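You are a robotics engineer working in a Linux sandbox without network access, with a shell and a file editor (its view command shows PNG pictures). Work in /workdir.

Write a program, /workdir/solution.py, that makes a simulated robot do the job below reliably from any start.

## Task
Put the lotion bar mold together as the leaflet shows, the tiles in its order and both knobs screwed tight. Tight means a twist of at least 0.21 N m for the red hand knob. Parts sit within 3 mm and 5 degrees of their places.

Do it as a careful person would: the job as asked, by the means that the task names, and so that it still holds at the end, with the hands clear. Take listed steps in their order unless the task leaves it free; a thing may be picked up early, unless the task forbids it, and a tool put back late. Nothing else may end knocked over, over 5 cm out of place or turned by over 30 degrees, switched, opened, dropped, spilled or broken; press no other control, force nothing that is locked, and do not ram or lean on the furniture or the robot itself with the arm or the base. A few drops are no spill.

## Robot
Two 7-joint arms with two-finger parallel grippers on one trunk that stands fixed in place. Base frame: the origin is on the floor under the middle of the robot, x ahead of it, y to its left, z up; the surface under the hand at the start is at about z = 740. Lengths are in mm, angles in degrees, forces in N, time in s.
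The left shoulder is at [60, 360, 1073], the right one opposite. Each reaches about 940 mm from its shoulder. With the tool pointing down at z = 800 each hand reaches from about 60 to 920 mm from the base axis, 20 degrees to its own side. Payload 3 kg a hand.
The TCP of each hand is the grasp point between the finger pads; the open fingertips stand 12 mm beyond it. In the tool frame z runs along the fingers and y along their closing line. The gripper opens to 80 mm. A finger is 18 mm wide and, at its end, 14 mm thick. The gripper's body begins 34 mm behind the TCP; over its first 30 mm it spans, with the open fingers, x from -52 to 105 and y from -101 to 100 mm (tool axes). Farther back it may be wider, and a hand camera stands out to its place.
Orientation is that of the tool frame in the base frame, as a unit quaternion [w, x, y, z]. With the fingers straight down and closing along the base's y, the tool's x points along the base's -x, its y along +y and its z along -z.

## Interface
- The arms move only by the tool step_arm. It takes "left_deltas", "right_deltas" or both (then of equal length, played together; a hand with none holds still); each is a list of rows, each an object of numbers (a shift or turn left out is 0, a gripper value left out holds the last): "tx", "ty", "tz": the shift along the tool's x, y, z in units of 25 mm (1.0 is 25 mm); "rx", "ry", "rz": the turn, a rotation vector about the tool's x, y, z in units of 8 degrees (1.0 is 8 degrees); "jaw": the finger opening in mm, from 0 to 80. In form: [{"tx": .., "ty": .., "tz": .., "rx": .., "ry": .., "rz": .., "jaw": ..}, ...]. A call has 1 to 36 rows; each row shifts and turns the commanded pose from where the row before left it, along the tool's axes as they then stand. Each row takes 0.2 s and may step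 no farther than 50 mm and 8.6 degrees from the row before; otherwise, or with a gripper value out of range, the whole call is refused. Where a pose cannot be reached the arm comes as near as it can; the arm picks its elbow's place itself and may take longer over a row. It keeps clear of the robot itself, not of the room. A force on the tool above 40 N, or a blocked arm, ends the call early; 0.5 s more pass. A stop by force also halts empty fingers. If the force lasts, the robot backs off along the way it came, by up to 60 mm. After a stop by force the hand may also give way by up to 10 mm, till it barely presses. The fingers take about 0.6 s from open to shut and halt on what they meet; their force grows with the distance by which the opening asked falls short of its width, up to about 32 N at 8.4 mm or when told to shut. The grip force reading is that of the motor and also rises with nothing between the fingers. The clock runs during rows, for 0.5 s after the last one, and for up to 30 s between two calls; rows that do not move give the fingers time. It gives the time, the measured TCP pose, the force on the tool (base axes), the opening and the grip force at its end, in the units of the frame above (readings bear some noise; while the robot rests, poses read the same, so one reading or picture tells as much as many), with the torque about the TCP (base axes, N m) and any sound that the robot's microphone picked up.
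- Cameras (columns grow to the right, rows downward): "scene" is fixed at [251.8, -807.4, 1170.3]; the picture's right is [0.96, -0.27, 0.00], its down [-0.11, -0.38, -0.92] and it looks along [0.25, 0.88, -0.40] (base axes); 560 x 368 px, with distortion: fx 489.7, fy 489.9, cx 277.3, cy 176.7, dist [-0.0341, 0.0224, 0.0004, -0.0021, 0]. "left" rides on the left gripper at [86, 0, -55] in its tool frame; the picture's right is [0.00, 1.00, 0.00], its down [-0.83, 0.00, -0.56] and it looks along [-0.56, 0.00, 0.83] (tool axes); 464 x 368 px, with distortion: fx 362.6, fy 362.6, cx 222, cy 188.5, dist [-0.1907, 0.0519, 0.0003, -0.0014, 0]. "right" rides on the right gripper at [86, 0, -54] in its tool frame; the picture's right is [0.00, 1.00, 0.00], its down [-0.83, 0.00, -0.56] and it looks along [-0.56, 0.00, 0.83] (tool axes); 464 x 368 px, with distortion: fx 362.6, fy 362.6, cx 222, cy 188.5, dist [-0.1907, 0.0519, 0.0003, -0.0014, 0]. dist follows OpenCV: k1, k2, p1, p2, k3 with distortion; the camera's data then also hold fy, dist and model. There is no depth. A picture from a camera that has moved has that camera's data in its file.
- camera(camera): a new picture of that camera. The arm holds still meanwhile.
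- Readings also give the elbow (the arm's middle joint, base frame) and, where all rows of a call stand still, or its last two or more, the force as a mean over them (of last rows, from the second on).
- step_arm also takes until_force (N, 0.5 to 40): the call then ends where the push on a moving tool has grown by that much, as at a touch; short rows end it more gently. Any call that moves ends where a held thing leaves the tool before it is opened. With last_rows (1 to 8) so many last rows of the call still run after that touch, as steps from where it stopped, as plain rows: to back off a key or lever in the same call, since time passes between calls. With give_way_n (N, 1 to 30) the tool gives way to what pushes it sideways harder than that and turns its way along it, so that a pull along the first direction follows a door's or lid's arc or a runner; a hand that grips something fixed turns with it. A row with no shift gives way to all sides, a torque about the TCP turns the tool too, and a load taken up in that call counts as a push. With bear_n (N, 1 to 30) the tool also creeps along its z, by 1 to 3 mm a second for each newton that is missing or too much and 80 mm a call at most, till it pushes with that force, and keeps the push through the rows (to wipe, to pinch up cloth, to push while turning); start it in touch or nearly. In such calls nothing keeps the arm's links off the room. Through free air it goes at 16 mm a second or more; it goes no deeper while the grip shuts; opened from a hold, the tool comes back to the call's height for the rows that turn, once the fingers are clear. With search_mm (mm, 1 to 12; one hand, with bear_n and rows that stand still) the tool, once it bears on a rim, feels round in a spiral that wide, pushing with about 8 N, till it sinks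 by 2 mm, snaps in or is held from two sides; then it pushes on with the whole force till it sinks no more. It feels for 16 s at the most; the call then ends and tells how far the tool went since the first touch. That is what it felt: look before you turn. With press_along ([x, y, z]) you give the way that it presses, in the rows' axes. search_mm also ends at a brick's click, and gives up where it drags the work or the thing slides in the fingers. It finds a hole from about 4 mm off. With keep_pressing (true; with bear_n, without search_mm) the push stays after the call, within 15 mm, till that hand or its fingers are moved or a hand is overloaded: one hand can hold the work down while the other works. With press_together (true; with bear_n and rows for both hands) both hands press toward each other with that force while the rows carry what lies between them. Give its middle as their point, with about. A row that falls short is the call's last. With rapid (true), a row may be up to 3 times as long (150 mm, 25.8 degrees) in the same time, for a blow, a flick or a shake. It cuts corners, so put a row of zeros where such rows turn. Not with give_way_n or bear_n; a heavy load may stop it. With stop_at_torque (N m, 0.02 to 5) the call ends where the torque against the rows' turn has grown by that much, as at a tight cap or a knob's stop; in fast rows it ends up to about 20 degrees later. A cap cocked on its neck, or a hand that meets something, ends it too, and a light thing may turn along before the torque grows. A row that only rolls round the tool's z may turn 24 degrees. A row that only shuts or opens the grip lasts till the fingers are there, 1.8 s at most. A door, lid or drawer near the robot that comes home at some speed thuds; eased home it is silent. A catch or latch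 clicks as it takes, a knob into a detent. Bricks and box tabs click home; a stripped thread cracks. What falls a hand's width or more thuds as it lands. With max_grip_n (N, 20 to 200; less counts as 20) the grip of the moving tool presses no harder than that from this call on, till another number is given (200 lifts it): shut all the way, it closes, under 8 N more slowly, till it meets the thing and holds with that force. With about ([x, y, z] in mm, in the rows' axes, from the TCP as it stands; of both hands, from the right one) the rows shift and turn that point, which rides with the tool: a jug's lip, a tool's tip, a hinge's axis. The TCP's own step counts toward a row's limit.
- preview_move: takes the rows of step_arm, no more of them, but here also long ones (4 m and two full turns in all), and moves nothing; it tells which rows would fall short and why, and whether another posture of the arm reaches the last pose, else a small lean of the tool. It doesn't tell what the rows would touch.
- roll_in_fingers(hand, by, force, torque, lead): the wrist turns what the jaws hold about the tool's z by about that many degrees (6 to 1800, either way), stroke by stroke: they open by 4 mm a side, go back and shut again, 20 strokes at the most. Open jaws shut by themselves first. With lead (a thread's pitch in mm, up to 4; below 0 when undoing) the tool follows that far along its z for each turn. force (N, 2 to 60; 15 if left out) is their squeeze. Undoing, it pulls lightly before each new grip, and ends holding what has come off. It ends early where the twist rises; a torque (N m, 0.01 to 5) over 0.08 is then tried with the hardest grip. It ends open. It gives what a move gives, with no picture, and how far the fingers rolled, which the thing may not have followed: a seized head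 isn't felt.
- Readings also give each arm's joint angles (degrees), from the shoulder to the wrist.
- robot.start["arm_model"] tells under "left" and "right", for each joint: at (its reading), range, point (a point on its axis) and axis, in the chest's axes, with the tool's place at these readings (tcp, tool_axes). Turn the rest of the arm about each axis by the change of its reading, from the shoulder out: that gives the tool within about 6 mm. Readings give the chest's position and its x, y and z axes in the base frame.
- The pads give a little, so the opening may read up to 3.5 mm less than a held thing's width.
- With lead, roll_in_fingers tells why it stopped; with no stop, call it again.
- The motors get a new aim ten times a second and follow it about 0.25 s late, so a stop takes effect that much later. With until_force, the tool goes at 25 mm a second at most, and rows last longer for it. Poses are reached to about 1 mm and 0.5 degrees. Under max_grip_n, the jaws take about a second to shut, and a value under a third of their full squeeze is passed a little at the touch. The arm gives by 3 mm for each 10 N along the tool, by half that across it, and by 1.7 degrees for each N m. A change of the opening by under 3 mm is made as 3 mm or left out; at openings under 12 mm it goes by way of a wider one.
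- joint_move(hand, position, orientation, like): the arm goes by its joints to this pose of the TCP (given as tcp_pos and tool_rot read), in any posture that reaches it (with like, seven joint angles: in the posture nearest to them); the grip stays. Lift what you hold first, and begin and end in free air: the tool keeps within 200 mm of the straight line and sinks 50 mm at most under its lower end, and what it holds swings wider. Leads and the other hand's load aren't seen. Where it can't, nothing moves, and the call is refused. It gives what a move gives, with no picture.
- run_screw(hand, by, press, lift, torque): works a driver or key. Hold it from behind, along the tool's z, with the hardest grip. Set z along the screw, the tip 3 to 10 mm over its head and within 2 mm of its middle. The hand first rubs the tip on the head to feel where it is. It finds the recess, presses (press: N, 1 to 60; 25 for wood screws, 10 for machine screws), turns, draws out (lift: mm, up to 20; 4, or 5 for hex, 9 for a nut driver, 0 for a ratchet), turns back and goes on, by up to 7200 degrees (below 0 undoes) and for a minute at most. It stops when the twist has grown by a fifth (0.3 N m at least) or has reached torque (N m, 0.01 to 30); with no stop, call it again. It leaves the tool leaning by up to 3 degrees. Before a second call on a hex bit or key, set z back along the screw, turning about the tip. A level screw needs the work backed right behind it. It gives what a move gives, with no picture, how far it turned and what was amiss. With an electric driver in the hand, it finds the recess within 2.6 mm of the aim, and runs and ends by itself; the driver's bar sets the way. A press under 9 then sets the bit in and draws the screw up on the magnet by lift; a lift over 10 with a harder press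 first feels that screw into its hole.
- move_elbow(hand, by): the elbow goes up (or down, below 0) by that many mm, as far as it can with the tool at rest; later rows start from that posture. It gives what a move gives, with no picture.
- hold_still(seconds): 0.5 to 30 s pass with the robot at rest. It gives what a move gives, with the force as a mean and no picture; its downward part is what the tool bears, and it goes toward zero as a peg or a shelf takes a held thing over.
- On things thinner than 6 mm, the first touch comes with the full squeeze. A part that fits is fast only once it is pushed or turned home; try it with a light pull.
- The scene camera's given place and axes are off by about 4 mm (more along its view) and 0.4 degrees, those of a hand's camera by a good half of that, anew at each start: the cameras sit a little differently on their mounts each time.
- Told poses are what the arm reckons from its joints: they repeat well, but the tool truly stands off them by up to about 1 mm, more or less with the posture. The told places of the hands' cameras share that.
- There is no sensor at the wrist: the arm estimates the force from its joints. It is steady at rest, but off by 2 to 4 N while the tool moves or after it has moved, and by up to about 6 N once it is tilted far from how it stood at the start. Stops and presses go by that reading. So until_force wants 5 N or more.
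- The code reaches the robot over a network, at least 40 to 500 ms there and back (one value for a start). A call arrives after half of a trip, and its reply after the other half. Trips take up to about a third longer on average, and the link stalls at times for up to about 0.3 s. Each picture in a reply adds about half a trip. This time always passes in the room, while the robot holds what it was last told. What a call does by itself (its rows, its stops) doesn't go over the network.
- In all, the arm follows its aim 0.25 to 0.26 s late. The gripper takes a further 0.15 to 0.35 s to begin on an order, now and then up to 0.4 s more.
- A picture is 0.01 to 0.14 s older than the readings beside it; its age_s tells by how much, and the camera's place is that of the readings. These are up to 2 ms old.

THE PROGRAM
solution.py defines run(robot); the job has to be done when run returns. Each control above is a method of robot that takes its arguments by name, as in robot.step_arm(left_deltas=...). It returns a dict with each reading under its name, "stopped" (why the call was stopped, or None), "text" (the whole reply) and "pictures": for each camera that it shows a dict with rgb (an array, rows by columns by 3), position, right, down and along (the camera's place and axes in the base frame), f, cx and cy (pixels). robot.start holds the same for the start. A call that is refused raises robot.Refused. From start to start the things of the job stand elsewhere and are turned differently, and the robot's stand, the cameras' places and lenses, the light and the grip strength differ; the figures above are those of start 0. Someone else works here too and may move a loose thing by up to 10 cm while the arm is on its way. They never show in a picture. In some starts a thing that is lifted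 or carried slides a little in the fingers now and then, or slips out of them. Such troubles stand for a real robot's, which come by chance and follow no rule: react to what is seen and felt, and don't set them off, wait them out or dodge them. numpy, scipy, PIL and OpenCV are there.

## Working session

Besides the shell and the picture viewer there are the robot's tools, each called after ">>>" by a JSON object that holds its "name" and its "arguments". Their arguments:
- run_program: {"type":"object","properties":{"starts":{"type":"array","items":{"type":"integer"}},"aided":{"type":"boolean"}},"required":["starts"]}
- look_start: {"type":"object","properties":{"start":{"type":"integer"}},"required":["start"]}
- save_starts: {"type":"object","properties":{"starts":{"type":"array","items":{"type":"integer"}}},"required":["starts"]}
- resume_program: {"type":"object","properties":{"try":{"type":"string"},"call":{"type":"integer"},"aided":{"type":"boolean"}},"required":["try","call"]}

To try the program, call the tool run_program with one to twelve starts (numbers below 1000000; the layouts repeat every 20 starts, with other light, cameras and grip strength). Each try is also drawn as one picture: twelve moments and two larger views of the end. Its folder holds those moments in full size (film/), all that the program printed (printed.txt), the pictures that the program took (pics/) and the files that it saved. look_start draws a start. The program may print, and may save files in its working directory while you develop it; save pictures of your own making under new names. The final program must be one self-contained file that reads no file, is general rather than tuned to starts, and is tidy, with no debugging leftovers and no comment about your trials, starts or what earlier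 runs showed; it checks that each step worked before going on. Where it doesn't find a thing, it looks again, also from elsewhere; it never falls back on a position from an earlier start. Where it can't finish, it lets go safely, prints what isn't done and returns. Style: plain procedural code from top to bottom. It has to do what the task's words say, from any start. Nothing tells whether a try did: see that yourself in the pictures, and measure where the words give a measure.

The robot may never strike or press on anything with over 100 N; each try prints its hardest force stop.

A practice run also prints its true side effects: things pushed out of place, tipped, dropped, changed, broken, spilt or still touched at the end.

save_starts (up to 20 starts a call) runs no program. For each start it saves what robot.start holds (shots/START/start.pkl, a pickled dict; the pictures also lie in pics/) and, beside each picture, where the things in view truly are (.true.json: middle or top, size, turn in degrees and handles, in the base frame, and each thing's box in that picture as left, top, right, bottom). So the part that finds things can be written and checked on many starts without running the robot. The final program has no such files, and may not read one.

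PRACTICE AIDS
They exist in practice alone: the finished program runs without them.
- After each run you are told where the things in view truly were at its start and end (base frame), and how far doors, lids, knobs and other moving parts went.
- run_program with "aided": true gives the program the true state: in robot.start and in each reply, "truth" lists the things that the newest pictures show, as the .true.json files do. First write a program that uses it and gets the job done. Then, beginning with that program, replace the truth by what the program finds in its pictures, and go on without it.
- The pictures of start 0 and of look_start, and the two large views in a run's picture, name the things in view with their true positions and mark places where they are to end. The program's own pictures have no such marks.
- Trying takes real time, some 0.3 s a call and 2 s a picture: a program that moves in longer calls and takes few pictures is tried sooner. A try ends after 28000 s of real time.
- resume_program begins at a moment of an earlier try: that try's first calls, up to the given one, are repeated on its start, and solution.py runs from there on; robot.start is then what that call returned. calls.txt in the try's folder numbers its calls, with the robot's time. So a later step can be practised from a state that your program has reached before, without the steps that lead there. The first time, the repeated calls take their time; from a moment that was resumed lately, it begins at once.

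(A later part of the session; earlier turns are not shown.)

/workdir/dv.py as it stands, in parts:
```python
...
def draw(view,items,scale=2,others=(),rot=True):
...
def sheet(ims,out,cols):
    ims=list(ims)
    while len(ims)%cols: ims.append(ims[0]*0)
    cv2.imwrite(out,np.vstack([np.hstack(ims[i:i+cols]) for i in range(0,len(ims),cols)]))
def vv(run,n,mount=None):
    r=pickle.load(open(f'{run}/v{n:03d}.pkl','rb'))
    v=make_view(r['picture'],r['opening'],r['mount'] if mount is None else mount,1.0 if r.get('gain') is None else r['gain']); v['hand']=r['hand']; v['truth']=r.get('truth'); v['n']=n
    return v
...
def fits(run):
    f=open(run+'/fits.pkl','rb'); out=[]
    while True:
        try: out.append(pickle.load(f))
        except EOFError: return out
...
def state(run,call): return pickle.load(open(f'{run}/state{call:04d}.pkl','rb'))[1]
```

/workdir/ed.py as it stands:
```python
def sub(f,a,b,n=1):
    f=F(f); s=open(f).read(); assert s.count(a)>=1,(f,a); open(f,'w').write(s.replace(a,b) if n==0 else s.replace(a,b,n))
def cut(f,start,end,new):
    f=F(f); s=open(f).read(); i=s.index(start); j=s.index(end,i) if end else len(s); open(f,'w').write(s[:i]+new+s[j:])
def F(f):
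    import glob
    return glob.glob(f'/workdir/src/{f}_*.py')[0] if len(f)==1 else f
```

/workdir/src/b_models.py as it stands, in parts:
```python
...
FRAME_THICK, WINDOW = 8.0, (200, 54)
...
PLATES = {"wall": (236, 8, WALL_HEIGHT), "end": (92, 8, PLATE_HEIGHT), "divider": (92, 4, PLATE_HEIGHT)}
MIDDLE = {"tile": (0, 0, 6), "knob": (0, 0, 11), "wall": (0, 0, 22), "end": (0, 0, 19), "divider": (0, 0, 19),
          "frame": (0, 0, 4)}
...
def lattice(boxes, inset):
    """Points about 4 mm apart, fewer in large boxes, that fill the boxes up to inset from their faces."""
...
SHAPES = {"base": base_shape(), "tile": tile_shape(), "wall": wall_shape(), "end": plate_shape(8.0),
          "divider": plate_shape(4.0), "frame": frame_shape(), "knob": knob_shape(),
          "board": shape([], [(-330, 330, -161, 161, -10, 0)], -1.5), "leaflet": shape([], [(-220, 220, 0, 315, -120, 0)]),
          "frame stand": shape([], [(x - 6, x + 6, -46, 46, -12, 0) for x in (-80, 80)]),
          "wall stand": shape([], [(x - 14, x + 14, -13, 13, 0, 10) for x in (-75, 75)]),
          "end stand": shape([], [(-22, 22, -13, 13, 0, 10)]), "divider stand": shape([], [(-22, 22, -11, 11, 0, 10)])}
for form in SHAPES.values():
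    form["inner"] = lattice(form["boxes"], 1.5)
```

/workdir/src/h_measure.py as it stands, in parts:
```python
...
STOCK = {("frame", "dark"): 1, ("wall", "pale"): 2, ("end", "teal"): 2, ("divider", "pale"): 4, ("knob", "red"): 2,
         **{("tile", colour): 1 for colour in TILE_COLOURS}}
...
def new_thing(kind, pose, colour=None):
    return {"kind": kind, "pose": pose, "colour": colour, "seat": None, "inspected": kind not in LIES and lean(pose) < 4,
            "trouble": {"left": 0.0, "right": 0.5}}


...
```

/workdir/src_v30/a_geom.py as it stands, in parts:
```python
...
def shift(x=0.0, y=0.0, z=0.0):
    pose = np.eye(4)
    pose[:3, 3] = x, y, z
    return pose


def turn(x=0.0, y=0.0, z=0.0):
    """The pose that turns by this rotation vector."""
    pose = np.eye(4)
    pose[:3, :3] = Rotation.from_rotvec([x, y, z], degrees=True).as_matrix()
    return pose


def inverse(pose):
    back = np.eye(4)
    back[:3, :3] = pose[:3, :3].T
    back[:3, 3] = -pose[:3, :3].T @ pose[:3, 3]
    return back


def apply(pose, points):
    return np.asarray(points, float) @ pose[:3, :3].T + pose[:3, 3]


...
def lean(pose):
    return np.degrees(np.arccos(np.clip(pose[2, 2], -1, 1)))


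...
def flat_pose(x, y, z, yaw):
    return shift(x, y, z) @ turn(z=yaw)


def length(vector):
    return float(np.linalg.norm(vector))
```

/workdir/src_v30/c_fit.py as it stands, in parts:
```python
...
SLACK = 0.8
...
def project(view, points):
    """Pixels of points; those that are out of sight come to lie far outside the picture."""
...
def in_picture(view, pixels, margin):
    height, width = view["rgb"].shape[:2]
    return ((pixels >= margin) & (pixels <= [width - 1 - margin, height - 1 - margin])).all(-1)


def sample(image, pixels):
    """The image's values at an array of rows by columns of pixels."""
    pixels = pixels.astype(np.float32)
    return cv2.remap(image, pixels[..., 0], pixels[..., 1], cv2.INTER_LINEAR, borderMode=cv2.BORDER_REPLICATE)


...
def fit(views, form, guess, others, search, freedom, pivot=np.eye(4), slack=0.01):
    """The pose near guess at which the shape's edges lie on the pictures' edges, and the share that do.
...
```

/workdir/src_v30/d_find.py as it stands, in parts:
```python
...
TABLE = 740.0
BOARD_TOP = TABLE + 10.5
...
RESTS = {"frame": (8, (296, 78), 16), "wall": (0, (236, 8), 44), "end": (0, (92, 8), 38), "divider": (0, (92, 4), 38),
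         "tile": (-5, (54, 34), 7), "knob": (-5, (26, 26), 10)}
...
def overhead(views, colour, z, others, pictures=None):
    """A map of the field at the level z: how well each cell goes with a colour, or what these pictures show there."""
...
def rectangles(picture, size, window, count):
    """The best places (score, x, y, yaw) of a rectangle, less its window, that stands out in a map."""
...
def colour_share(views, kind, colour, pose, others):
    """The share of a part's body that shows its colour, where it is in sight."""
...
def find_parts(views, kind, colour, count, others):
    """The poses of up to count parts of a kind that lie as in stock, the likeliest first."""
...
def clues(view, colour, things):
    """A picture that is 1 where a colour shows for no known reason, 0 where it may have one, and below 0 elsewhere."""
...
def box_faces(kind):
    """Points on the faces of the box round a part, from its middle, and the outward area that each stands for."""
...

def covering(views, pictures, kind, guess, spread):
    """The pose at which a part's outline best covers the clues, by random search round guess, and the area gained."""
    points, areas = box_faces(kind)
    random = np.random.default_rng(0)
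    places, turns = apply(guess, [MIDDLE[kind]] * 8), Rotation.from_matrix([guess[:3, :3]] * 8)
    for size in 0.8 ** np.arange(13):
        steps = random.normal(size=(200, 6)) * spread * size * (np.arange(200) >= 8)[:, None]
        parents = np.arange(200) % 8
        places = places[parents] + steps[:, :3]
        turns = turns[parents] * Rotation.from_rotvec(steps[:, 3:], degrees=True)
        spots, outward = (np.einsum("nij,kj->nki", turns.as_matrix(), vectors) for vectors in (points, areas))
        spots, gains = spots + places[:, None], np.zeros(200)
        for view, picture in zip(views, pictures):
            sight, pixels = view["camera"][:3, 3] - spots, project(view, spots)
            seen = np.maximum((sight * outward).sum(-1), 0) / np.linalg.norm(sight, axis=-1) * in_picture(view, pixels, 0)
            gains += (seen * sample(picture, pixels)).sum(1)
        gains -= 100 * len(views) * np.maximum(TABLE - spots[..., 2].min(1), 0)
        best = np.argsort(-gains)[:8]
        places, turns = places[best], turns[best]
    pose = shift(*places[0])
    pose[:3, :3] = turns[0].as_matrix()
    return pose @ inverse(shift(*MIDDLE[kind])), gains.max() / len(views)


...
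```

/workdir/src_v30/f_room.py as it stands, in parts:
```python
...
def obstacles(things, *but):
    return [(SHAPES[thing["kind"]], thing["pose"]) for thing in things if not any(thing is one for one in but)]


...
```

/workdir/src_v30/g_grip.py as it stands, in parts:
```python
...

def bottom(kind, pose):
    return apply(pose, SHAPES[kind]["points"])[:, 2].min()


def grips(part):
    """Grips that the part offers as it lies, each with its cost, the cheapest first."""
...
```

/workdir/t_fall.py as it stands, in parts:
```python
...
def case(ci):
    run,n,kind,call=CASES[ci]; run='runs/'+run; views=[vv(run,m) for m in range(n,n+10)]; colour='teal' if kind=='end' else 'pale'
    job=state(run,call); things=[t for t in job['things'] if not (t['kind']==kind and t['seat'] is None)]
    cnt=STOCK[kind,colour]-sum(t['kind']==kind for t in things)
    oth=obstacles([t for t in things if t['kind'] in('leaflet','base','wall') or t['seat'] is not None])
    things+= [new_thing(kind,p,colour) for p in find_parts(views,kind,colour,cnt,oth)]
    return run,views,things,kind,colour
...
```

View /workdir/tmp/a.png

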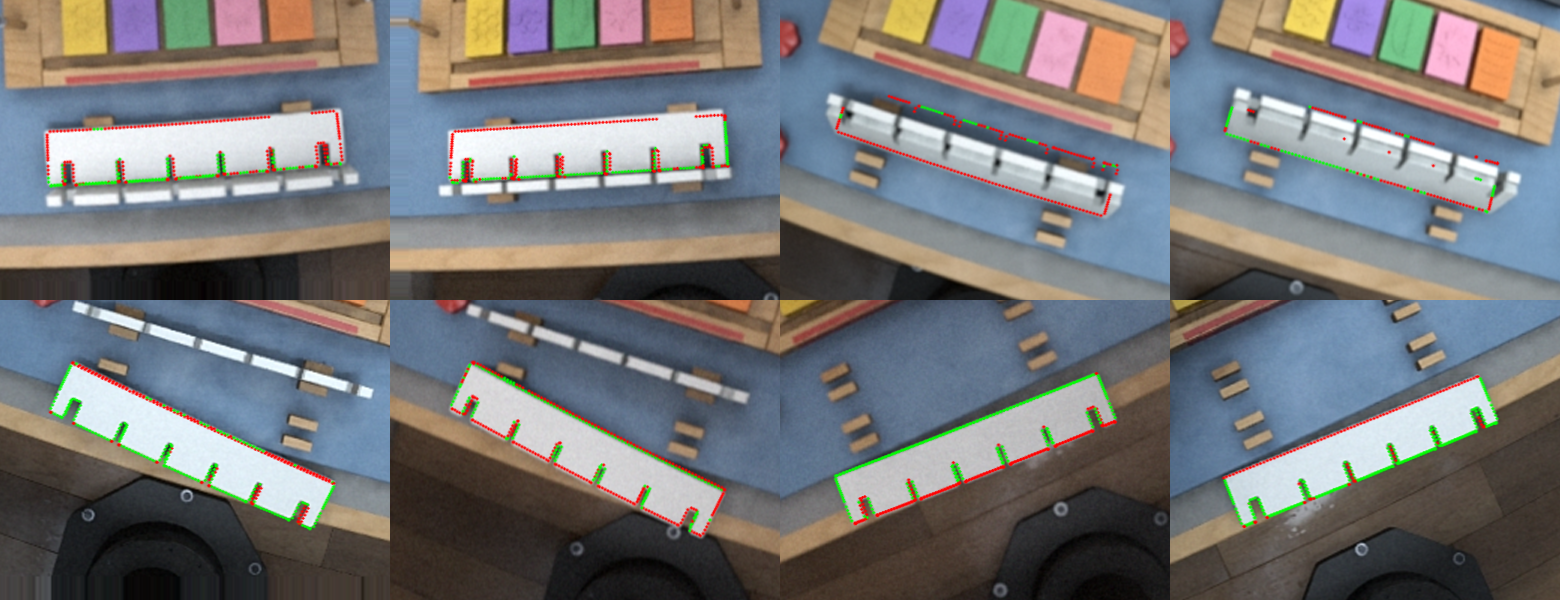

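View /workdir/tmp/b.png

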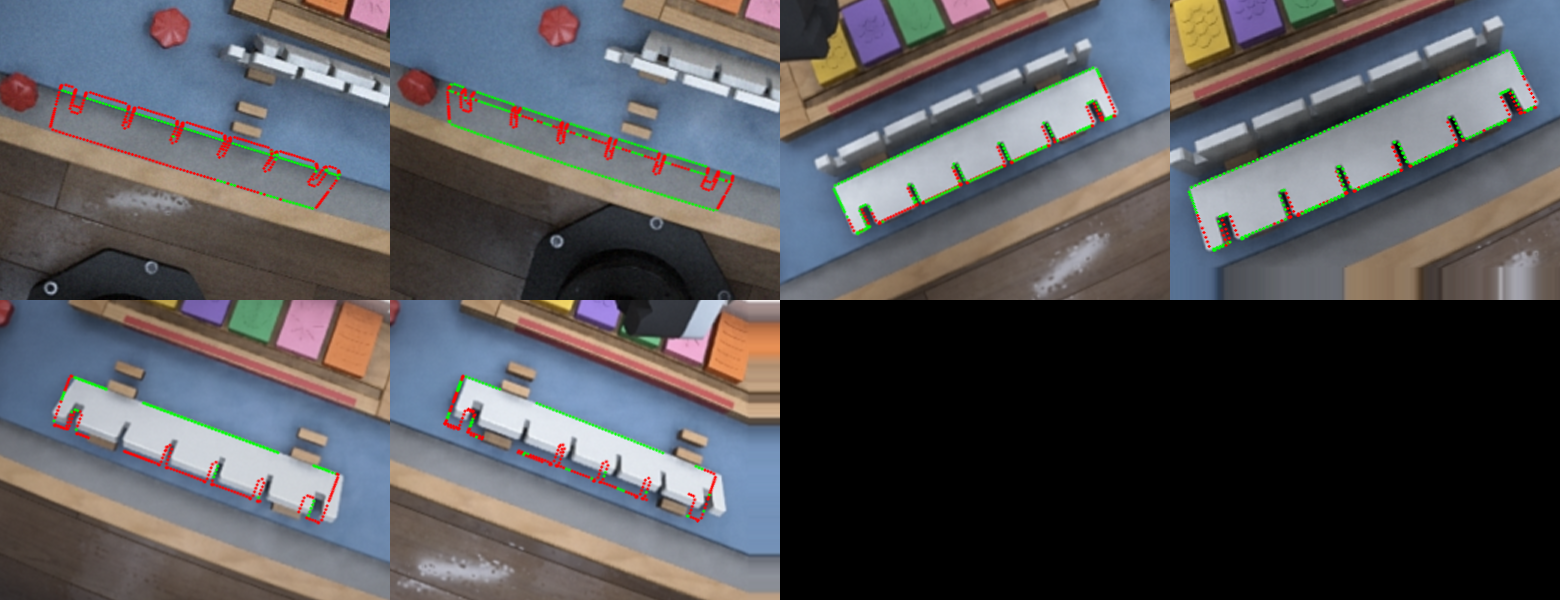

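```bash
cd /workdir && cat > t_fall2.py <<'E'
import sys
args=sys.argv[1:]; sys.argv=sys.argv[:1]
from t_fall import *
ims=[]
for ci in map(int,args[1:]):
    run,views,things,kind,colour=case(ci)
    if ci==9: things=[t for t in things if t['kind']!='wall' or t['seat'] is not None]; 
    T=[t_ for v in views for t_ in (v['truth'] or []) if kind in t_['name'] and not any(abs(t_['centre'][2]-z)<0.8 for z in (772,769,786,789))]
    print(ci,T[0] if T else None, [(t['kind'],t['pose'][:3,3].round()) for t in things if t['kind']==kind])
    pictures, size = [np.maximum(clues(view, colour, things), 0) for view in views], RESTS[kind][1][0]
    places = [(*place, level) for level in (BOARD_TOP + 12, BOARD_TOP + 45) for place in rectangles(overhead(views, colour, level, (), pictures), (size, 30), (0, 0), 2)]
    print(np.array(sorted(places,reverse=True)))
    _,x,y,yaw,level=max(places)
    middle=shift(*MIDDLE[kind]); guess=flat_pose(x,y,level-MIDDLE[kind][2],yaw)
    vs=[view for view in views if in_picture(view, project(view, (guess @ middle)[None, :3, 3]), 0)]
    pictures=[clues(view, colour, things) for view in vs]; spread=10
    spreads = np.array([spread, spread, spread, 30, 120 * spread / size, 120 * spread / size])
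    t=time.time()
    cs=[covering(vs, pictures, kind, guess @ middle @ turn(x=roll) @ inverse(middle), spreads) for roll in (0,45,90,135)]
    print([(apply(q,MIDDLE[kind]).round().astype(int).tolist(),round(lean(q)),round(float(s))) for q,s in cs],time.time()-t)
    rough=max(cs,key=lambda c:c[1])[0]; res=[]
    for roll in range(0,360,30):
        pose,share=fit(vs,SHAPES[kind],rough@middle@turn(x=roll)@inverse(middle),obstacles(things),(3,12,12,15,0,0),(4,8,8,15,5,5),middle,SLACK)
        res.append((pose,share*colour_share(vs, kind, colour, pose, obstacles(things))))
    print([(apply(q,MIDDLE[kind]).round().astype(int).tolist(),round(lean(q)),round(float(s),2)) for q,s in res],time.time()-t)
    p=max(res,key=lambda r:r[1])[0]; c=apply(p,MIDDLE[kind])
    for v in sorted(views,key=lambda v:length(project(v,c[None])[0]-v['centre']))[:2]:
        q=project(v,c[None])[0]; h=130 if kind=='wall' else 65; sc=195/h
        im=draw(v,[(SHAPES[kind],p)],sc,obstacles(things),rot=False)
        ims.append(cv2.rotate(cv2.getRectSubPix(im,(390,300),tuple(map(float,q*sc))),cv2.ROTATE_180))
sheet(ims,args[0],4)
E
(python t_fall2.py tmp/a.png 0 2 > tmp/o1.txt 2>&1 & python t_fall2.py tmp/b.png 7 9 > tmp/o2.txt 2>&1; wait); cat tmp/o1.txt tmp/o2.txt
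```

```text
0 {'name': 'long mold wall', 'centre': [402.0, -56.0, 766.0], 'size': [236.0, 8.0, 44.0], 'yaw': -90.0, 'tilt': 90, 'foot_top_z': [762.0, 770.0]} [('wall', array([372., -58., 752.]))]
[[   0.49  410.    -53.     90.    762.5 ]
 [   0.4   413.    -55.     90.    795.5 ]
 [   0.19  340.     65.     90.    762.5 ]
 [   0.14  388.55 -158.37   70.    795.5 ]]
[([401, -53, 751], 95, 8490), ([402, -54, 753], 94, 8491), ([401, -55, 754], 95, 8497), ([402, -55, 754], 96, 8495)] 1.2557940483093262
[([402, -54, 769], 96, 0.58), ([402, -54, 769], 98, 0.56), ([390, -54, 754], 142, 0.55), ([413, -53, 751], 160, 0.45), ([409, -54, 754], 127, 0.52), ([402, -54, 769], 89, 0.72), ([401, -54, 769], 88, 0.63), ([401, -54, 768], 82, 0.74), ([392, -54, 754], 45, 0.62), ([414, -53, 751], 16, 0.28), ([409, -54, 750], 53, 0.45), ([402, -54, 770], 88, 0.57)] 5.459197282791138
2 {'name': 'long mold wall', 'centre': [455.0, 88.0, 771.0], 'size': [236.0, 8.0, 44.0], 'yaw': -90.0, 'tilt': 26, 'foot_top_z': [750.0, 793.0]} [('wall', array([472.,  90., 751.]))]
[[  0.66 450.    88.    90.   762.5 ]
 [  0.58 453.    89.    90.   795.5 ]
 [  0.28 387.   131.    90.   795.5 ]
 [  0.28 388.   136.    90.   762.5 ]]
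[([457, 86, 758], 133, 4296), ([457, 85, 757], 46, 4301), ([457, 93, 759], 46, 4294), ([454, 91, 756], 138, 4056)] 1.287733793258667
[([444, 88, 763], 29, 0.22), ([463, 89, 767], 63, 0.32), ([463, 89, 755], 101, 0.48), ([463, 88, 752], 103, 0.63), ([469, 86, 762], 178, 0.47), ([467, 87, 755], 151, 0.22), ([446, 88, 759], 148, 0.27), ([463, 89, 756], 101, 0.35), ([464, 87, 756], 87, 0.37), ([463, 87, 751], 77, 0.4), ([468, 87, 762], 5, 0.45), ([469, 88, 765], 28, 0.25)] 5.224406957626343
7 {'name': 'long mold wall', 'centre': [536.0, -35.0, 771.0], 'size': [236.0, 8.0, 44.0], 'yaw': -90.0, 'tilt': 25, 'foot_top_z': [750.0, 793.0]} [('wall', array([519., -10., 750.]))]
[[  0.67 538.22 -35.14  88.   762.5 ]
 [  0.64 535.   -38.48  88.   795.5 ]
 [  0.35 434.   118.    90.   795.5 ]
 [  0.34 441.    15.    90.   762.5 ]]
[([535, -29, 757], 56, 3758), ([535, -28, 755], 122, 3760), ([534, -29, 747], 92, 3819), ([534, -29, 747], 86, 3805)] 1.844092845916748
[([545, -31, 753], 93, 0.37), ([544, -31, 747], 124, 0.41), ([548, -30, 745], 170, 0.3), ([543, -29, 748], 166, 0.4), ([538, -32, 752], 151, 0.5), ([534, -31, 750], 116, 0.38), ([544, -32, 749], 85, 0.25), ([544, -32, 747], 58, 0.31), ([549, -31, 745], 12, 0.22), ([546, -31, 747], 8, 0.25), ([536, -32, 755], 34, 0.37), ([534, -30, 753], 62, 0.17)] 6.2689502239227295
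9 {'name': 'long mold wall', 'centre': [537.0, 143.0, 766.0], 'size': [236.0, 8.0, 44.0], 'yaw': -90.0, 'tilt': 53, 'foot_top_z': [750.0, 782.0]} [('wall', array([693., 137., 765.]))]
[[   0.5   541.    144.     90.    762.5 ]
 [   0.5   534.68  140.1    92.    795.5 ]
 [   0.32  798.71 -123.3    96.    795.5 ]
 [   0.31  833.04  400.25   80.    762.5 ]]
[([537, 146, 750], 94, 7381), ([537, 146, 750], 88, 7370), ([537, 146, 751], 83, 7362), ([537, 146, 749], 85, 7368)] 1.6937990188598633
[([535, 145, 750], 96, 0.43), ([536, 142, 765], 56, 0.77), ([536, 143, 767], 56, 0.85), ([527, 143, 756], 21, 0.45), ([544, 143, 739], 44, 0.35), ([535, 144, 753], 80, 0.3), ([537, 145, 747], 81, 0.3), ([538, 144, 763], 95, 0.37), ([536, 143, 766], 124, 0.65), ([527, 145, 750], 161, 0.5), ([544, 144, 744], 138, 0.49), ([535, 143, 752], 96, 0.45)] 7.058304071426392
```

```bash
cd /workdir && python - <<'E'
s=open('t_fall2.py').read()
s=s.replace("pose,share=fit(vs,SHAPES[kind],rough@middle@turn(x=roll)@inverse(middle),","g=rough@middle@turn(x=roll)@inverse(middle); g=shift(z=max(0,BOARD_TOP-bottom(kind,g)))@g\n        pose,share=fit(vs,SHAPES[kind],g,")
s=s.replace("for roll in (0,45,90,135)]","for roll in (45,135)]")
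open('t_fall2.py','w').write(s)
E
(python t_fall2.py tmp/a.png 0 2 1 5 6 > tmp/o1.txt 2>&1 & python t_fall2.py tmp/b.png 7 9 10 11 12 > tmp/o2.txt 2>&1; wait); cat tmp/o1.txt tmp/o2.txt | grep -v '^ \[\|^\[\[' | cut -c1-420
```

```text
0 {'name': 'long mold wall', 'centre': [402.0, -56.0, 766.0], 'size': [236.0, 8.0, 44.0], 'yaw': -90.0, 'tilt': 90, 'foot_top_z': [762.0, 770.0]} [('wall', array([372., -58., 752.]))]
[([402, -54, 753], 94, 8491), ([402, -55, 754], 96, 8495)] 0.6376957893371582
[([402, -54, 770], 96, 0.58), ([402, -54, 770], 100, 0.58), ([392, -54, 773], 150, 0.42), ([389, -55, 768], 166, 0.29), ([405, -54, 776], 122, 0.44), ([402, -54, 770], 93, 0.75), ([402, -54, 769], 85, 0.7), ([401, -54, 769], 80, 0.73), ([395, -54, 766], 48, 0.45), ([388, -53, 768], 4, 0.29), ([414, -54, 779], 46, 0.3), ([402, -54, 771], 87, 0.55)] 5.610617399215698
2 {'name': 'long mold wall', 'centre': [455.0, 88.0, 771.0], 'size': [236.0, 8.0, 44.0], 'yaw': -90.0, 'tilt': 26, 'foot_top_z': [750.0, 793.0]} [('wall', array([472.,  90., 751.]))]
[([457, 85, 757], 46, 4301), ([454, 91, 756], 138, 4056)] 0.6163394451141357
[([457, 88, 776], 32, 0.63), ([463, 89, 769], 62, 0.31), ([463, 88, 755], 101, 0.51), ([463, 87, 759], 117, 0.38), ([471, 85, 774], 177, 0.42), ([470, 88, 774], 170, 0.65), ([458, 88, 777], 141, 0.57), ([463, 89, 758], 106, 0.34), ([464, 87, 756], 88, 0.37), ([458, 88, 771], 43, 0.27), ([470, 87, 771], 3, 0.35), ([455, 89, 772], 27, 0.88)] 5.312965154647827
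1 {'name': 'mold end', 'centre': [646.0, -296.0, 762.0], 'size': [8.0, 92.0, 38.0], 'yaw': -174.0, 'tilt': 115, 'foot_top_z': [750.0, 773.0]} [('end', array([ 405., -303.,  749.]))]
[([649, -295, 749], 82, 2557), ([649, -296, 751], 78, 2563)] 0.4112532138824463
[([647, -294, 764], 82, 0.57), ([645, -294, 762], 112, 0.65), ([645, -294, 765], 120, 0.77), ([662, -295, 776], 161, 0.06), ([647, -294, 767], 144, 0.35), ([646, -294, 763], 135, 0.36), ([648, -294, 763], 103, 0.3), ([646, -294, 761], 69, 0.55), ([646, -294, 763], 61, 0.69), ([661, -293, 776], 20, 0.06), ([647, -293, 768], 32, 0.47), ([642, -294, 763], 64, 0.45)] 2.8594093322753906
5 {'name': 'mold divider', 'centre': [535.0, -157.0, 763.0], 'size': [4.0, 92.0, 38.0], 'yaw': -88.0, 'tilt': 92, 'foot_top_z': [750.0, 776.0]} [('divider', array([507.,  36., 772.])), ('divider', array([507.,  75., 773.])), ('divider', array([506., 115., 773.]))]
[([539, -156, 760], 90, 2833), ([539, -155, 761], 92, 2835)] 0.4938046932220459
[([537, -157, 764], 89, 0.88), ([537, -156, 765], 96, 0.89), ([533, -158, 762], 134, 0.48), ([552, -154, 771], 172, 0.2), ([541, -156, 762], 133, 0.34), ([537, -156, 764], 100, 0.6), ([537, -156, 765], 89, 0.65), ([537, -156, 766], 81, 0.54), ([532, -158, 763], 40, 0.4), ([550, -155, 770], 12, 0.22), ([538, -156, 764], 62, 0.56), ([537, -156, 765], 81, 0.82)] 3.4993414878845215
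6 {'name': 'mold divider', 'centre': [564.0, 266.0, 752.0], 'size': [4.0, 92.0, 38.0], 'yaw': 140.0, 'tilt': 90, 'foot_top_z': [750.0, 754.0]} [('divider', array([507.,  36., 772.])), ('divider', array([507.,  75., 773.])), ('divider', array([506., 115., 773.]))]
[([566, 265, 752], 95, 2790), ([565, 265, 752], 92, 2792)] 0.4470682144165039
[([565, 266, 753], 95, 0.84), ([565, 266, 754], 101, 0.82), ([558, 276, 770], 142, 0.15), ([558, 274, 774], 161, 0.18), ([562, 266, 765], 128, 0.33), ([565, 266, 753], 100, 0.52), ([566, 265, 753], 93, 0.59), ([566, 265, 752], 77, 0.55), ([571, 255, 772], 14, 0.32), ([559, 275, 774], 18, 0.3), ([565, 267, 757], 56, 0.55), ([565, 267, 753], 80, 0.79)] 3.8605990409851074
7 {'name': 'long mold wall', 'centre': [536.0, -35.0, 771.0], 'size': [236.0, 8.0, 44.0], 'yaw': -90.0, 'tilt': 25, 'foot_top_z': [750.0, 793.0]} [('wall', array([519., -10., 750.]))]
[([535, -28, 755], 122, 3760), ([534, -29, 747], 86, 3805)] 0.9428226947784424
[([545, -31, 757], 87, 0.33), ([544, -32, 761], 116, 0.35), ([546, -31, 773], 160, 0.35), ([548, -28, 760], 179, 0.48), ([537, -31, 758], 148, 0.61), ([534, -32, 755], 122, 0.36), ([545, -32, 757], 96, 0.28), ([545, -33, 763], 67, 0.31), ([541, -32, 766], 15, 0.28), ([548, -32, 760], 3, 0.37), ([539, -32, 758], 25, 0.49), ([533, -26, 763], 71, 0.33)] 6.778212547302246
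9 {'name': 'long mold wall', 'centre': [537.0, 143.0, 766.0], 'size': [236.0, 8.0, 44.0], 'yaw': -90.0, 'tilt': 53, 'foot_top_z': [750.0, 782.0]} [('wall', array([693., 137., 765.]))]
[([537, 146, 750], 88, 7370), ([537, 146, 749], 85, 7368)] 0.8220129013061523
[([536, 146, 751], 106, 0.39), ([536, 143, 769], 124, 0.66), ([536, 143, 769], 124, 0.66), ([524, 145, 770], 170, 0.36), ([539, 142, 787], 132, 0.43), ([536, 142, 782], 121, 0.52), ([538, 142, 775], 96, 0.44), ([536, 143, 768], 55, 0.92), ([536, 143, 768], 55, 0.92), ([525, 143, 765], 13, 0.42), ([535, 143, 775], 49, 0.38), ([537, 145, 755], 68, 0.37)] 7.907357931137085
10 None [('end', array([ 683., -257.,  751.]))]
[([545, 25, 798], 84, 1879), ([544, 25, 799], 83, 1881)] 0.6197159290313721
[([547, 27, 804], 89, 0.46), ([547, 27, 805], 97, 0.42), ([541, 30, 791], 127, 0.21), ([539, 35, 786], 158, 0.12), ([548, 18, 792], 139, 0.29), ([547, 25, 801], 111, 0.39), ([546, 26, 804], 96, 0.52), ([546, 25, 802], 83, 0.56), ([545, 28, 799], 52, 0.39), ([539, 34, 791], 19, 0.28), ([548, 30, 813], 41, 0.3), ([548, 27, 808], 66, 0.29)] 4.928259372711182
11 None [('divider', array([508., 148., 771.])), ('divider', array([509., 108., 771.])), ('divider', array([ 493., -155.,  751.]))]
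[([466, -121, 761], 93, 2823), ([467, -122, 761], 95, 2829)] 0.48458218574523926
[([465, -120, 764], 87, 0.82), ([465, -121, 762], 103, 0.72), ([462, -121, 763], 138, 0.38), ([480, -125, 766], 168, 0.24), ([469, -121, 767], 128, 0.3), ([466, -121, 764], 99, 0.64), ([466, -120, 765], 93, 0.61), ([466, -121, 763], 72, 0.43), ([471, -120, 785], 39, 0.25), ([453, -123, 773], 6, 0.17), ([470, -120, 771], 51, 0.32), ([465, -121, 764], 83, 0.82)] 3.7076385021209717
12 None [('divider', array([ 527., -259.,  751.])), ('divider', array([ 570., -259.,  750.])), ('divider', array([ 483., -258.,  750.]))]
[([427, -223, 760], 90, 2913), ([427, -223, 762], 91, 2919)] 0.3082845211029053
[([429, -222, 762], 87, 0.68), ([429, -221, 765], 103, 0.56), ([433, -224, 783], 140, 0.24), ([416, -219, 787], 162, 0.26), ([431, -223, 764], 123, 0.59), ([429, -222, 764], 101, 0.88), ([429, -222, 763], 92, 0.89), ([429, -222, 765], 77, 0.82), ([433, -222, 773], 48, 0.52), ([416, -219, 788], 20, 0.27), ([435, -223, 769], 38, 0.34), ([429, -222, 764], 77, 0.6)] 2.102546453475952
```

```bash
cd /workdir && python - <<'E'
from ed import *
cut('d','def covering',None,'''def rolled(kind, pose, angle):
    """A part's pose, turned about its length."""
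    return pose @ shift(*MIDDLE[kind]) @ turn(x=angle) @ inverse(shift(*MIDDLE[kind]))


def covering(views, pictures, kind, guess):
    """The pose at which a part's outline best covers the clues, by random search round guess, and the area gained."""
    (points, areas), random, size = box_faces(kind), np.random.default_rng(0), RESTS[kind][1][0]
    places, turns = apply(guess, [MIDDLE[kind]] * 8), Rotation.from_matrix([guess[:3, :3]] * 8)
    spread = np.array([10, 10, 10, 30, 1200 / size, 1200 / size]) * (np.arange(200) >= 8)[:, None]
    for narrowing in 0.8 ** np.arange(13):
        steps, parents = random.normal(size=(200, 6)) * spread * narrowing, np.arange(200) % 8
        places = places[parents] + steps[:, :3]
        turns = turns[parents] * Rotation.from_rotvec(steps[:, 3:], degrees=True)
        spots, outward = (np.einsum("nij,kj->nki", turns.as_matrix(), vectors) for vectors in (points, areas))
        spots, gains = spots + places[:, None], np.zeros(200)
        for view, picture in zip(views, pictures):
            sight, pixels = view["camera"][:3, 3] - spots, project(view, spots)
            seen = np.maximum((sight * outward).sum(-1), 0) / np.linalg.norm(sight, axis=-1) * in_picture(view, pixels, 0)
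            gains += (seen * sample(picture, pixels)).sum(1)
        gains -= 100 * len(views) * np.maximum(TABLE - spots[..., 2].min(1), 0)
        best = np.argsort(-gains)[:8]
        places, turns = places[best], turns[best]
    pose = shift(*places[0])
    pose[:3, :3] = turns[0].as_matrix()
    return pose @ inverse(shift(*MIDDLE[kind])), gains.max()


def best_fits(views, kind, colour, guesses, others, search):
    """A part's poses from these guesses, each with how well it fits, the best first."""
    results = []
    for guess in guesses:
        pose, share = fit(views, SHAPES[kind], guess, others, search, (6, 8, 8, 15, 8, 8), shift(*MIDDLE[kind]), SLACK)
        results.append((pose, share * colour_share(views, kind, colour, pose, others)))
    return sorted(results, key=lambda result: -result[1])


def fallen_pose(views, things, kind, colour, guess):
    """The pose round guess of a larger part that lies or leans anyhow, and how well it fits."""
    views = [view for view in views if in_picture(view, project(view, apply(guess, [MIDDLE[kind]])), 0)]
    if not views:
        return guess, 0.0
    pictures, others = [clues(view, colour, things) for view in views], obstacles(things)
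    rough, _ = max((covering(views, pictures, kind, rolled(kind, guess, angle)) for angle in (0, 90)),
                   key=lambda result: result[1])
    guesses = [rolled(kind, rough, angle) for angle in range(0, 360, 30)]
    guesses = [shift(z=max(0, BOARD_TOP - bottom(kind, pose))) @ pose for pose in guesses]
    results = best_fits(views, kind, colour, guesses, others, (3, 12, 12, 15, 0, 0))[:3] + [(guess, 0.0), (rough, 0.0)]
    guesses = [rolled(kind, pose, angle) for pose, _ in results for angle in (0, 180)]
    return best_fits(views, kind, colour, guesses, others, (6, 3, 3, 8, 0, 0))[0]


def fallen_poses(views, things, kind, colour):
    """Poses at which a larger part may lie or lean, the likeliest first."""
    pictures = [np.maximum(clues(view, colour, things), 0) for view in views]
    outlines = ((296, 78), WINDOW) if kind == "frame" else ((PLATES[kind][0], 30), (0, 0))
    places = [(*place, level) for level in (BOARD_TOP + 12, BOARD_TOP + 45)
              for place in rectangles(overhead(views, colour, level, (), pictures), *outlines, 2)]
    results = [fallen_pose(views, things, kind, colour, flat_pose(x, y, level - MIDDLE[kind][2], yaw))
               for _, x, y, yaw, level in sorted(places, reverse=True)[:3]]
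    return [pose for pose, share in sorted(results, key=lambda result: -result[1]) if share > 0.4]


''')
s=open(F('g')).read()
b='''def bottom(kind, pose):
    return apply(pose, SHAPES[kind]["points"])[:, 2].min()


'''
sub('g',b,'')
sub('b','''    form["inner"] = lattice(form["boxes"], 1.5)

''','''    form["inner"] = lattice(form["boxes"], 1.5)


'''+b)
E
cat > t_fall.py <<'E'
from dv import *
CASES=[('029_start1000',119,'wall',375),('029_start1000',165,'end',563),('029_start1002',61,'wall',195),('029_start1003',60,'wall',189),('029_start1003',82,'wall',267),('029_start1005',150,'divider',531),('029_start1005',167,'divider',531),('029_start1006',58,'wall',181),('029_start1007',86,'wall',276),('029_start1007',108,'wall',352),('030_start90',80,'end',265),('024_start68',97,'divider',320),('023_start53',105,'divider',356)]
def case(ci):
    run,n,kind,call=CASES[ci]; run='runs/'+run; views=[vv(run,m) for m in range(n,n+10)]; colour='teal' if kind=='end' else 'pale'
    job=state(run,call); things=[t for t in job['things'] if not (t['kind']==kind and t['seat'] is None)]
    cnt=STOCK[kind,colour]-sum(t['kind']==kind for t in things)
    oth=obstacles([t for t in things if t['kind'] in('leaflet','base','wall') or t['seat'] is not None])
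    if ci!=9: things+= [new_thing(kind,p,colour) for p in find_parts(views,kind,colour,cnt,oth)]
    return run,views,things,kind,colour
if __name__=='__main__':
    ims=[]
    for ci in map(int,sys.argv[2:]):
        run,views,things,kind,colour=case(ci)
        _fp=fallen_pose; res=[]
        def fallen_pose(*a):
            r=_fp(*a); res.append(r); return r
        t=time.time(); p=fallen_poses(views,things,kind,colour); fallen_pose=_fp
        T={(*np.round(t_['centre']).astype(int).tolist(),t_.get('tilt')) for v in views for t_ in (v['truth'] or []) if kind in t_['name'] and not any(abs(t_['centre'][2]-z)<0.8 for z in (772,769,786,789))}
        print(ci,run[5:],kind,sum(t_['kind']==kind for t_ in things),T,[(apply(q,MIDDLE[kind]).round().astype(int).tolist(),round(lean(q)),round(float(s),2)) for q,s in res],round(time.time()-t),flush=True)
        if not res: continue
        p=max(res,key=lambda r:r[1])[0]; c=apply(p,MIDDLE[kind]); pickle.dump(p,open(f'tmp/fall{ci}.pkl','wb'))
        vs=sorted(views,key=lambda v:length(project(v,c[None])[0]-v['centre']))[:2]
        for v in vs:
            q=project(v,c[None])[0]; h=130 if kind=='wall' else 65; sc=195/h
            im=draw(v,[(SHAPES[kind],p)],sc,obstacles(things),rot=False)
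            ims.append(cv2.rotate(cv2.getRectSubPix(im,(390,300),tuple(map(float,q*sc))),cv2.ROTATE_180))
    sheet(ims,sys.argv[1],4)
E
export OMP_NUM_THREADS=1 OPENBLAS_NUM_THREADS=1; (python t_fall.py tmp/a.png 0 1 2 3 4 5 > tmp/o1.txt 2>&1 & python t_fall.py tmp/b.png 6 7 8 9 10 11 12 > tmp/o2.txt 2>&1; wait); cat tmp/o1.txt tmp/o2.txt
```

```text
0 029_start1000 wall 1 {(402, -56, 766, 90)} [] 28
1 029_start1000 end 1 {(646, -296, 762, 115)} [] 14
2 029_start1002 wall 1 {(455, 88, 771, 26)} [] 24
3 029_start1003 wall 1 {(438, 38, 758, 95)} [] 29
4 029_start1003 wall 1 {(421, 42, 744, 90)} [] 35
5 029_start1005 divider 3 {(535, -157, 763, 92)} [] 14
Traceback (most recent call last):
  File "/workdir/t_fall.py", line 27, in <module>
    sheet(ims,sys.argv[1],4)
    ~~~~~^^^^^^^^^^^^^^^^^^^
  File "/workdir/dv.py", line 20, in sheet
    cv2.imwrite(out,np.vstack([np.hstack(ims[i:i+cols]) for i in range(0,len(ims),cols)]))
                    ~~~~~~~~~^^^^^^^^^^^^^^^^^^^^^^^^^^^^^^^^^^^^^^^^^^^^^^^^^^^^^^^^^^^^
ValueError: need at least one array to concatenate
6 029_start1005 divider 3 {(564, 266, 752, 90)} [] 18
7 029_start1006 wall 1 {(536, -35, 771, 25)} [] 28
8 029_start1007 wall 1 {(533, 138, 766, 90)} [] 36
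9 029_start1007 wall 1 {(537, 143, 766, 53)} [] 30
10 030_start90 end 1 set() [] 23
11 024_start68 divider 3 set() [] 16
12 023_start53 divider 3 set() [] 11
Traceback (most recent call last):
  File "/workdir/t_fall.py", line 27, in <module>
    sheet(ims,sys.argv[1],4)
    ~~~~~^^^^^^^^^^^^^^^^^^^
  File "/workdir/dv.py", line 20, in sheet
    cv2.imwrite(out,np.vstack([np.hstack(ims[i:i+cols]) for i in range(0,len(ims),cols)]))
                    ~~~~~~~~~^^^^^^^^^^^^^^^^^^^^^^^^^^^^^^^^^^^^^^^^^^^^^^^^^^^^^^^^^^^^
ValueError: need at least one array to concatenate
```

```bash
cd /workdir && python - <<'E'
s=open('t_fall.py').read()
s=s.replace("""        _fp=fallen_pose; res=[]
        def fallen_pose(*a):
            r=_fp(*a); res.append(r); return r
        t=time.time(); p=fallen_poses(views,things,kind,colour); fallen_pose=_fp""","""        import dv; res=[]
        def hook(*a):
            r=fallen_pose(*a); res.append(r); return r
        dv.fallen_pose=hook
        t=time.time(); p=fallen_poses(views,things,kind,colour)""")
open('t_fall.py','w').write(s)
E
export OMP_NUM_THREADS=1 OPENBLAS_NUM_THREADS=1; (python t_fall.py tmp/a.png 0 1 2 3 4 5 > tmp/o1.txt 2>&1 & python t_fall.py tmp/b.png 6 7 8 9 10 11 12 > tmp/o2.txt 2>&1; wait); cat tmp/o1.txt tmp/o2.txt
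```

```text
0 029_start1000 wall 1 {(402, -56, 766, 90)} [([402, -54, 770], 88, 0.75), ([402, -54, 770], 89, 0.76), ([339, 68, 762], 131, 0.32)] 28
1 029_start1000 end 1 {(646, -296, 762, 115)} [([645, -294, 761], 112, 0.67), ([644, -294, 761], 112, 0.68), ([645, -294, 760], 112, 0.68)] 14
2 029_start1002 wall 1 {(455, 88, 771, 26)} [([455, 89, 772], 26, 0.89), ([455, 89, 772], 26, 0.89), ([389, 107, 759], 132, 0.3)] 24
3 029_start1003 wall 1 {(438, 38, 758, 95)} [([438, 37, 759], 93, 0.7), ([438, 37, 759], 93, 0.7), ([443, 151, 745], 90, 0.34)] 30
4 029_start1003 wall 1 {(421, 42, 744, 90)} [([420, 41, 748], 91, 0.66), ([421, 41, 747], 91, 0.66), ([421, 41, 747], 90, 0.66)] 37
5 029_start1005 divider 3 {(535, -157, 763, 92)} [([537, -157, 765], 88, 0.9), ([537, -156, 765], 91, 0.91), ([341, -25, 748], 61, 0.36)] 15
6 029_start1005 divider 3 {(564, 266, 752, 90)} [([565, 266, 752], 93, 0.83), ([565, 266, 752], 91, 0.84), ([691, 244, 772], 149, 0.6)] 18
7 029_start1006 wall 1 {(536, -35, 771, 25)} [([539, -35, 756], 153, 0.63), ([538, -32, 755], 149, 0.57), ([453, 87, 762], 172, 0.42)] 28
8 029_start1007 wall 1 {(533, 138, 766, 90)} [([531, 139, 772], 108, 0.8), ([531, 139, 772], 108, 0.8), ([483, 333, 759], 152, 0.46)] 37
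9 029_start1007 wall 1 {(537, 143, 766, 53)} [([536, 143, 768], 55, 0.92), ([536, 143, 768], 55, 0.92), ([835, -88, 765], 53, 0.53)] 32
10 030_start90 end 1 set() [([545, 25, 803], 86, 0.67), ([545, 25, 803], 85, 0.82), ([546, 25, 803], 87, 0.62)] 25
11 024_start68 divider 3 set() [([465, -121, 763], 89, 0.84), ([464, -121, 763], 91, 0.84), ([339, 144, 756], 121, 0.28)] 17
12 023_start53 divider 3 set() [([429, -222, 763], 95, 0.94), ([429, -222, 763], 97, 0.93), ([429, -222, 763], 97, 0.93)] 11
```

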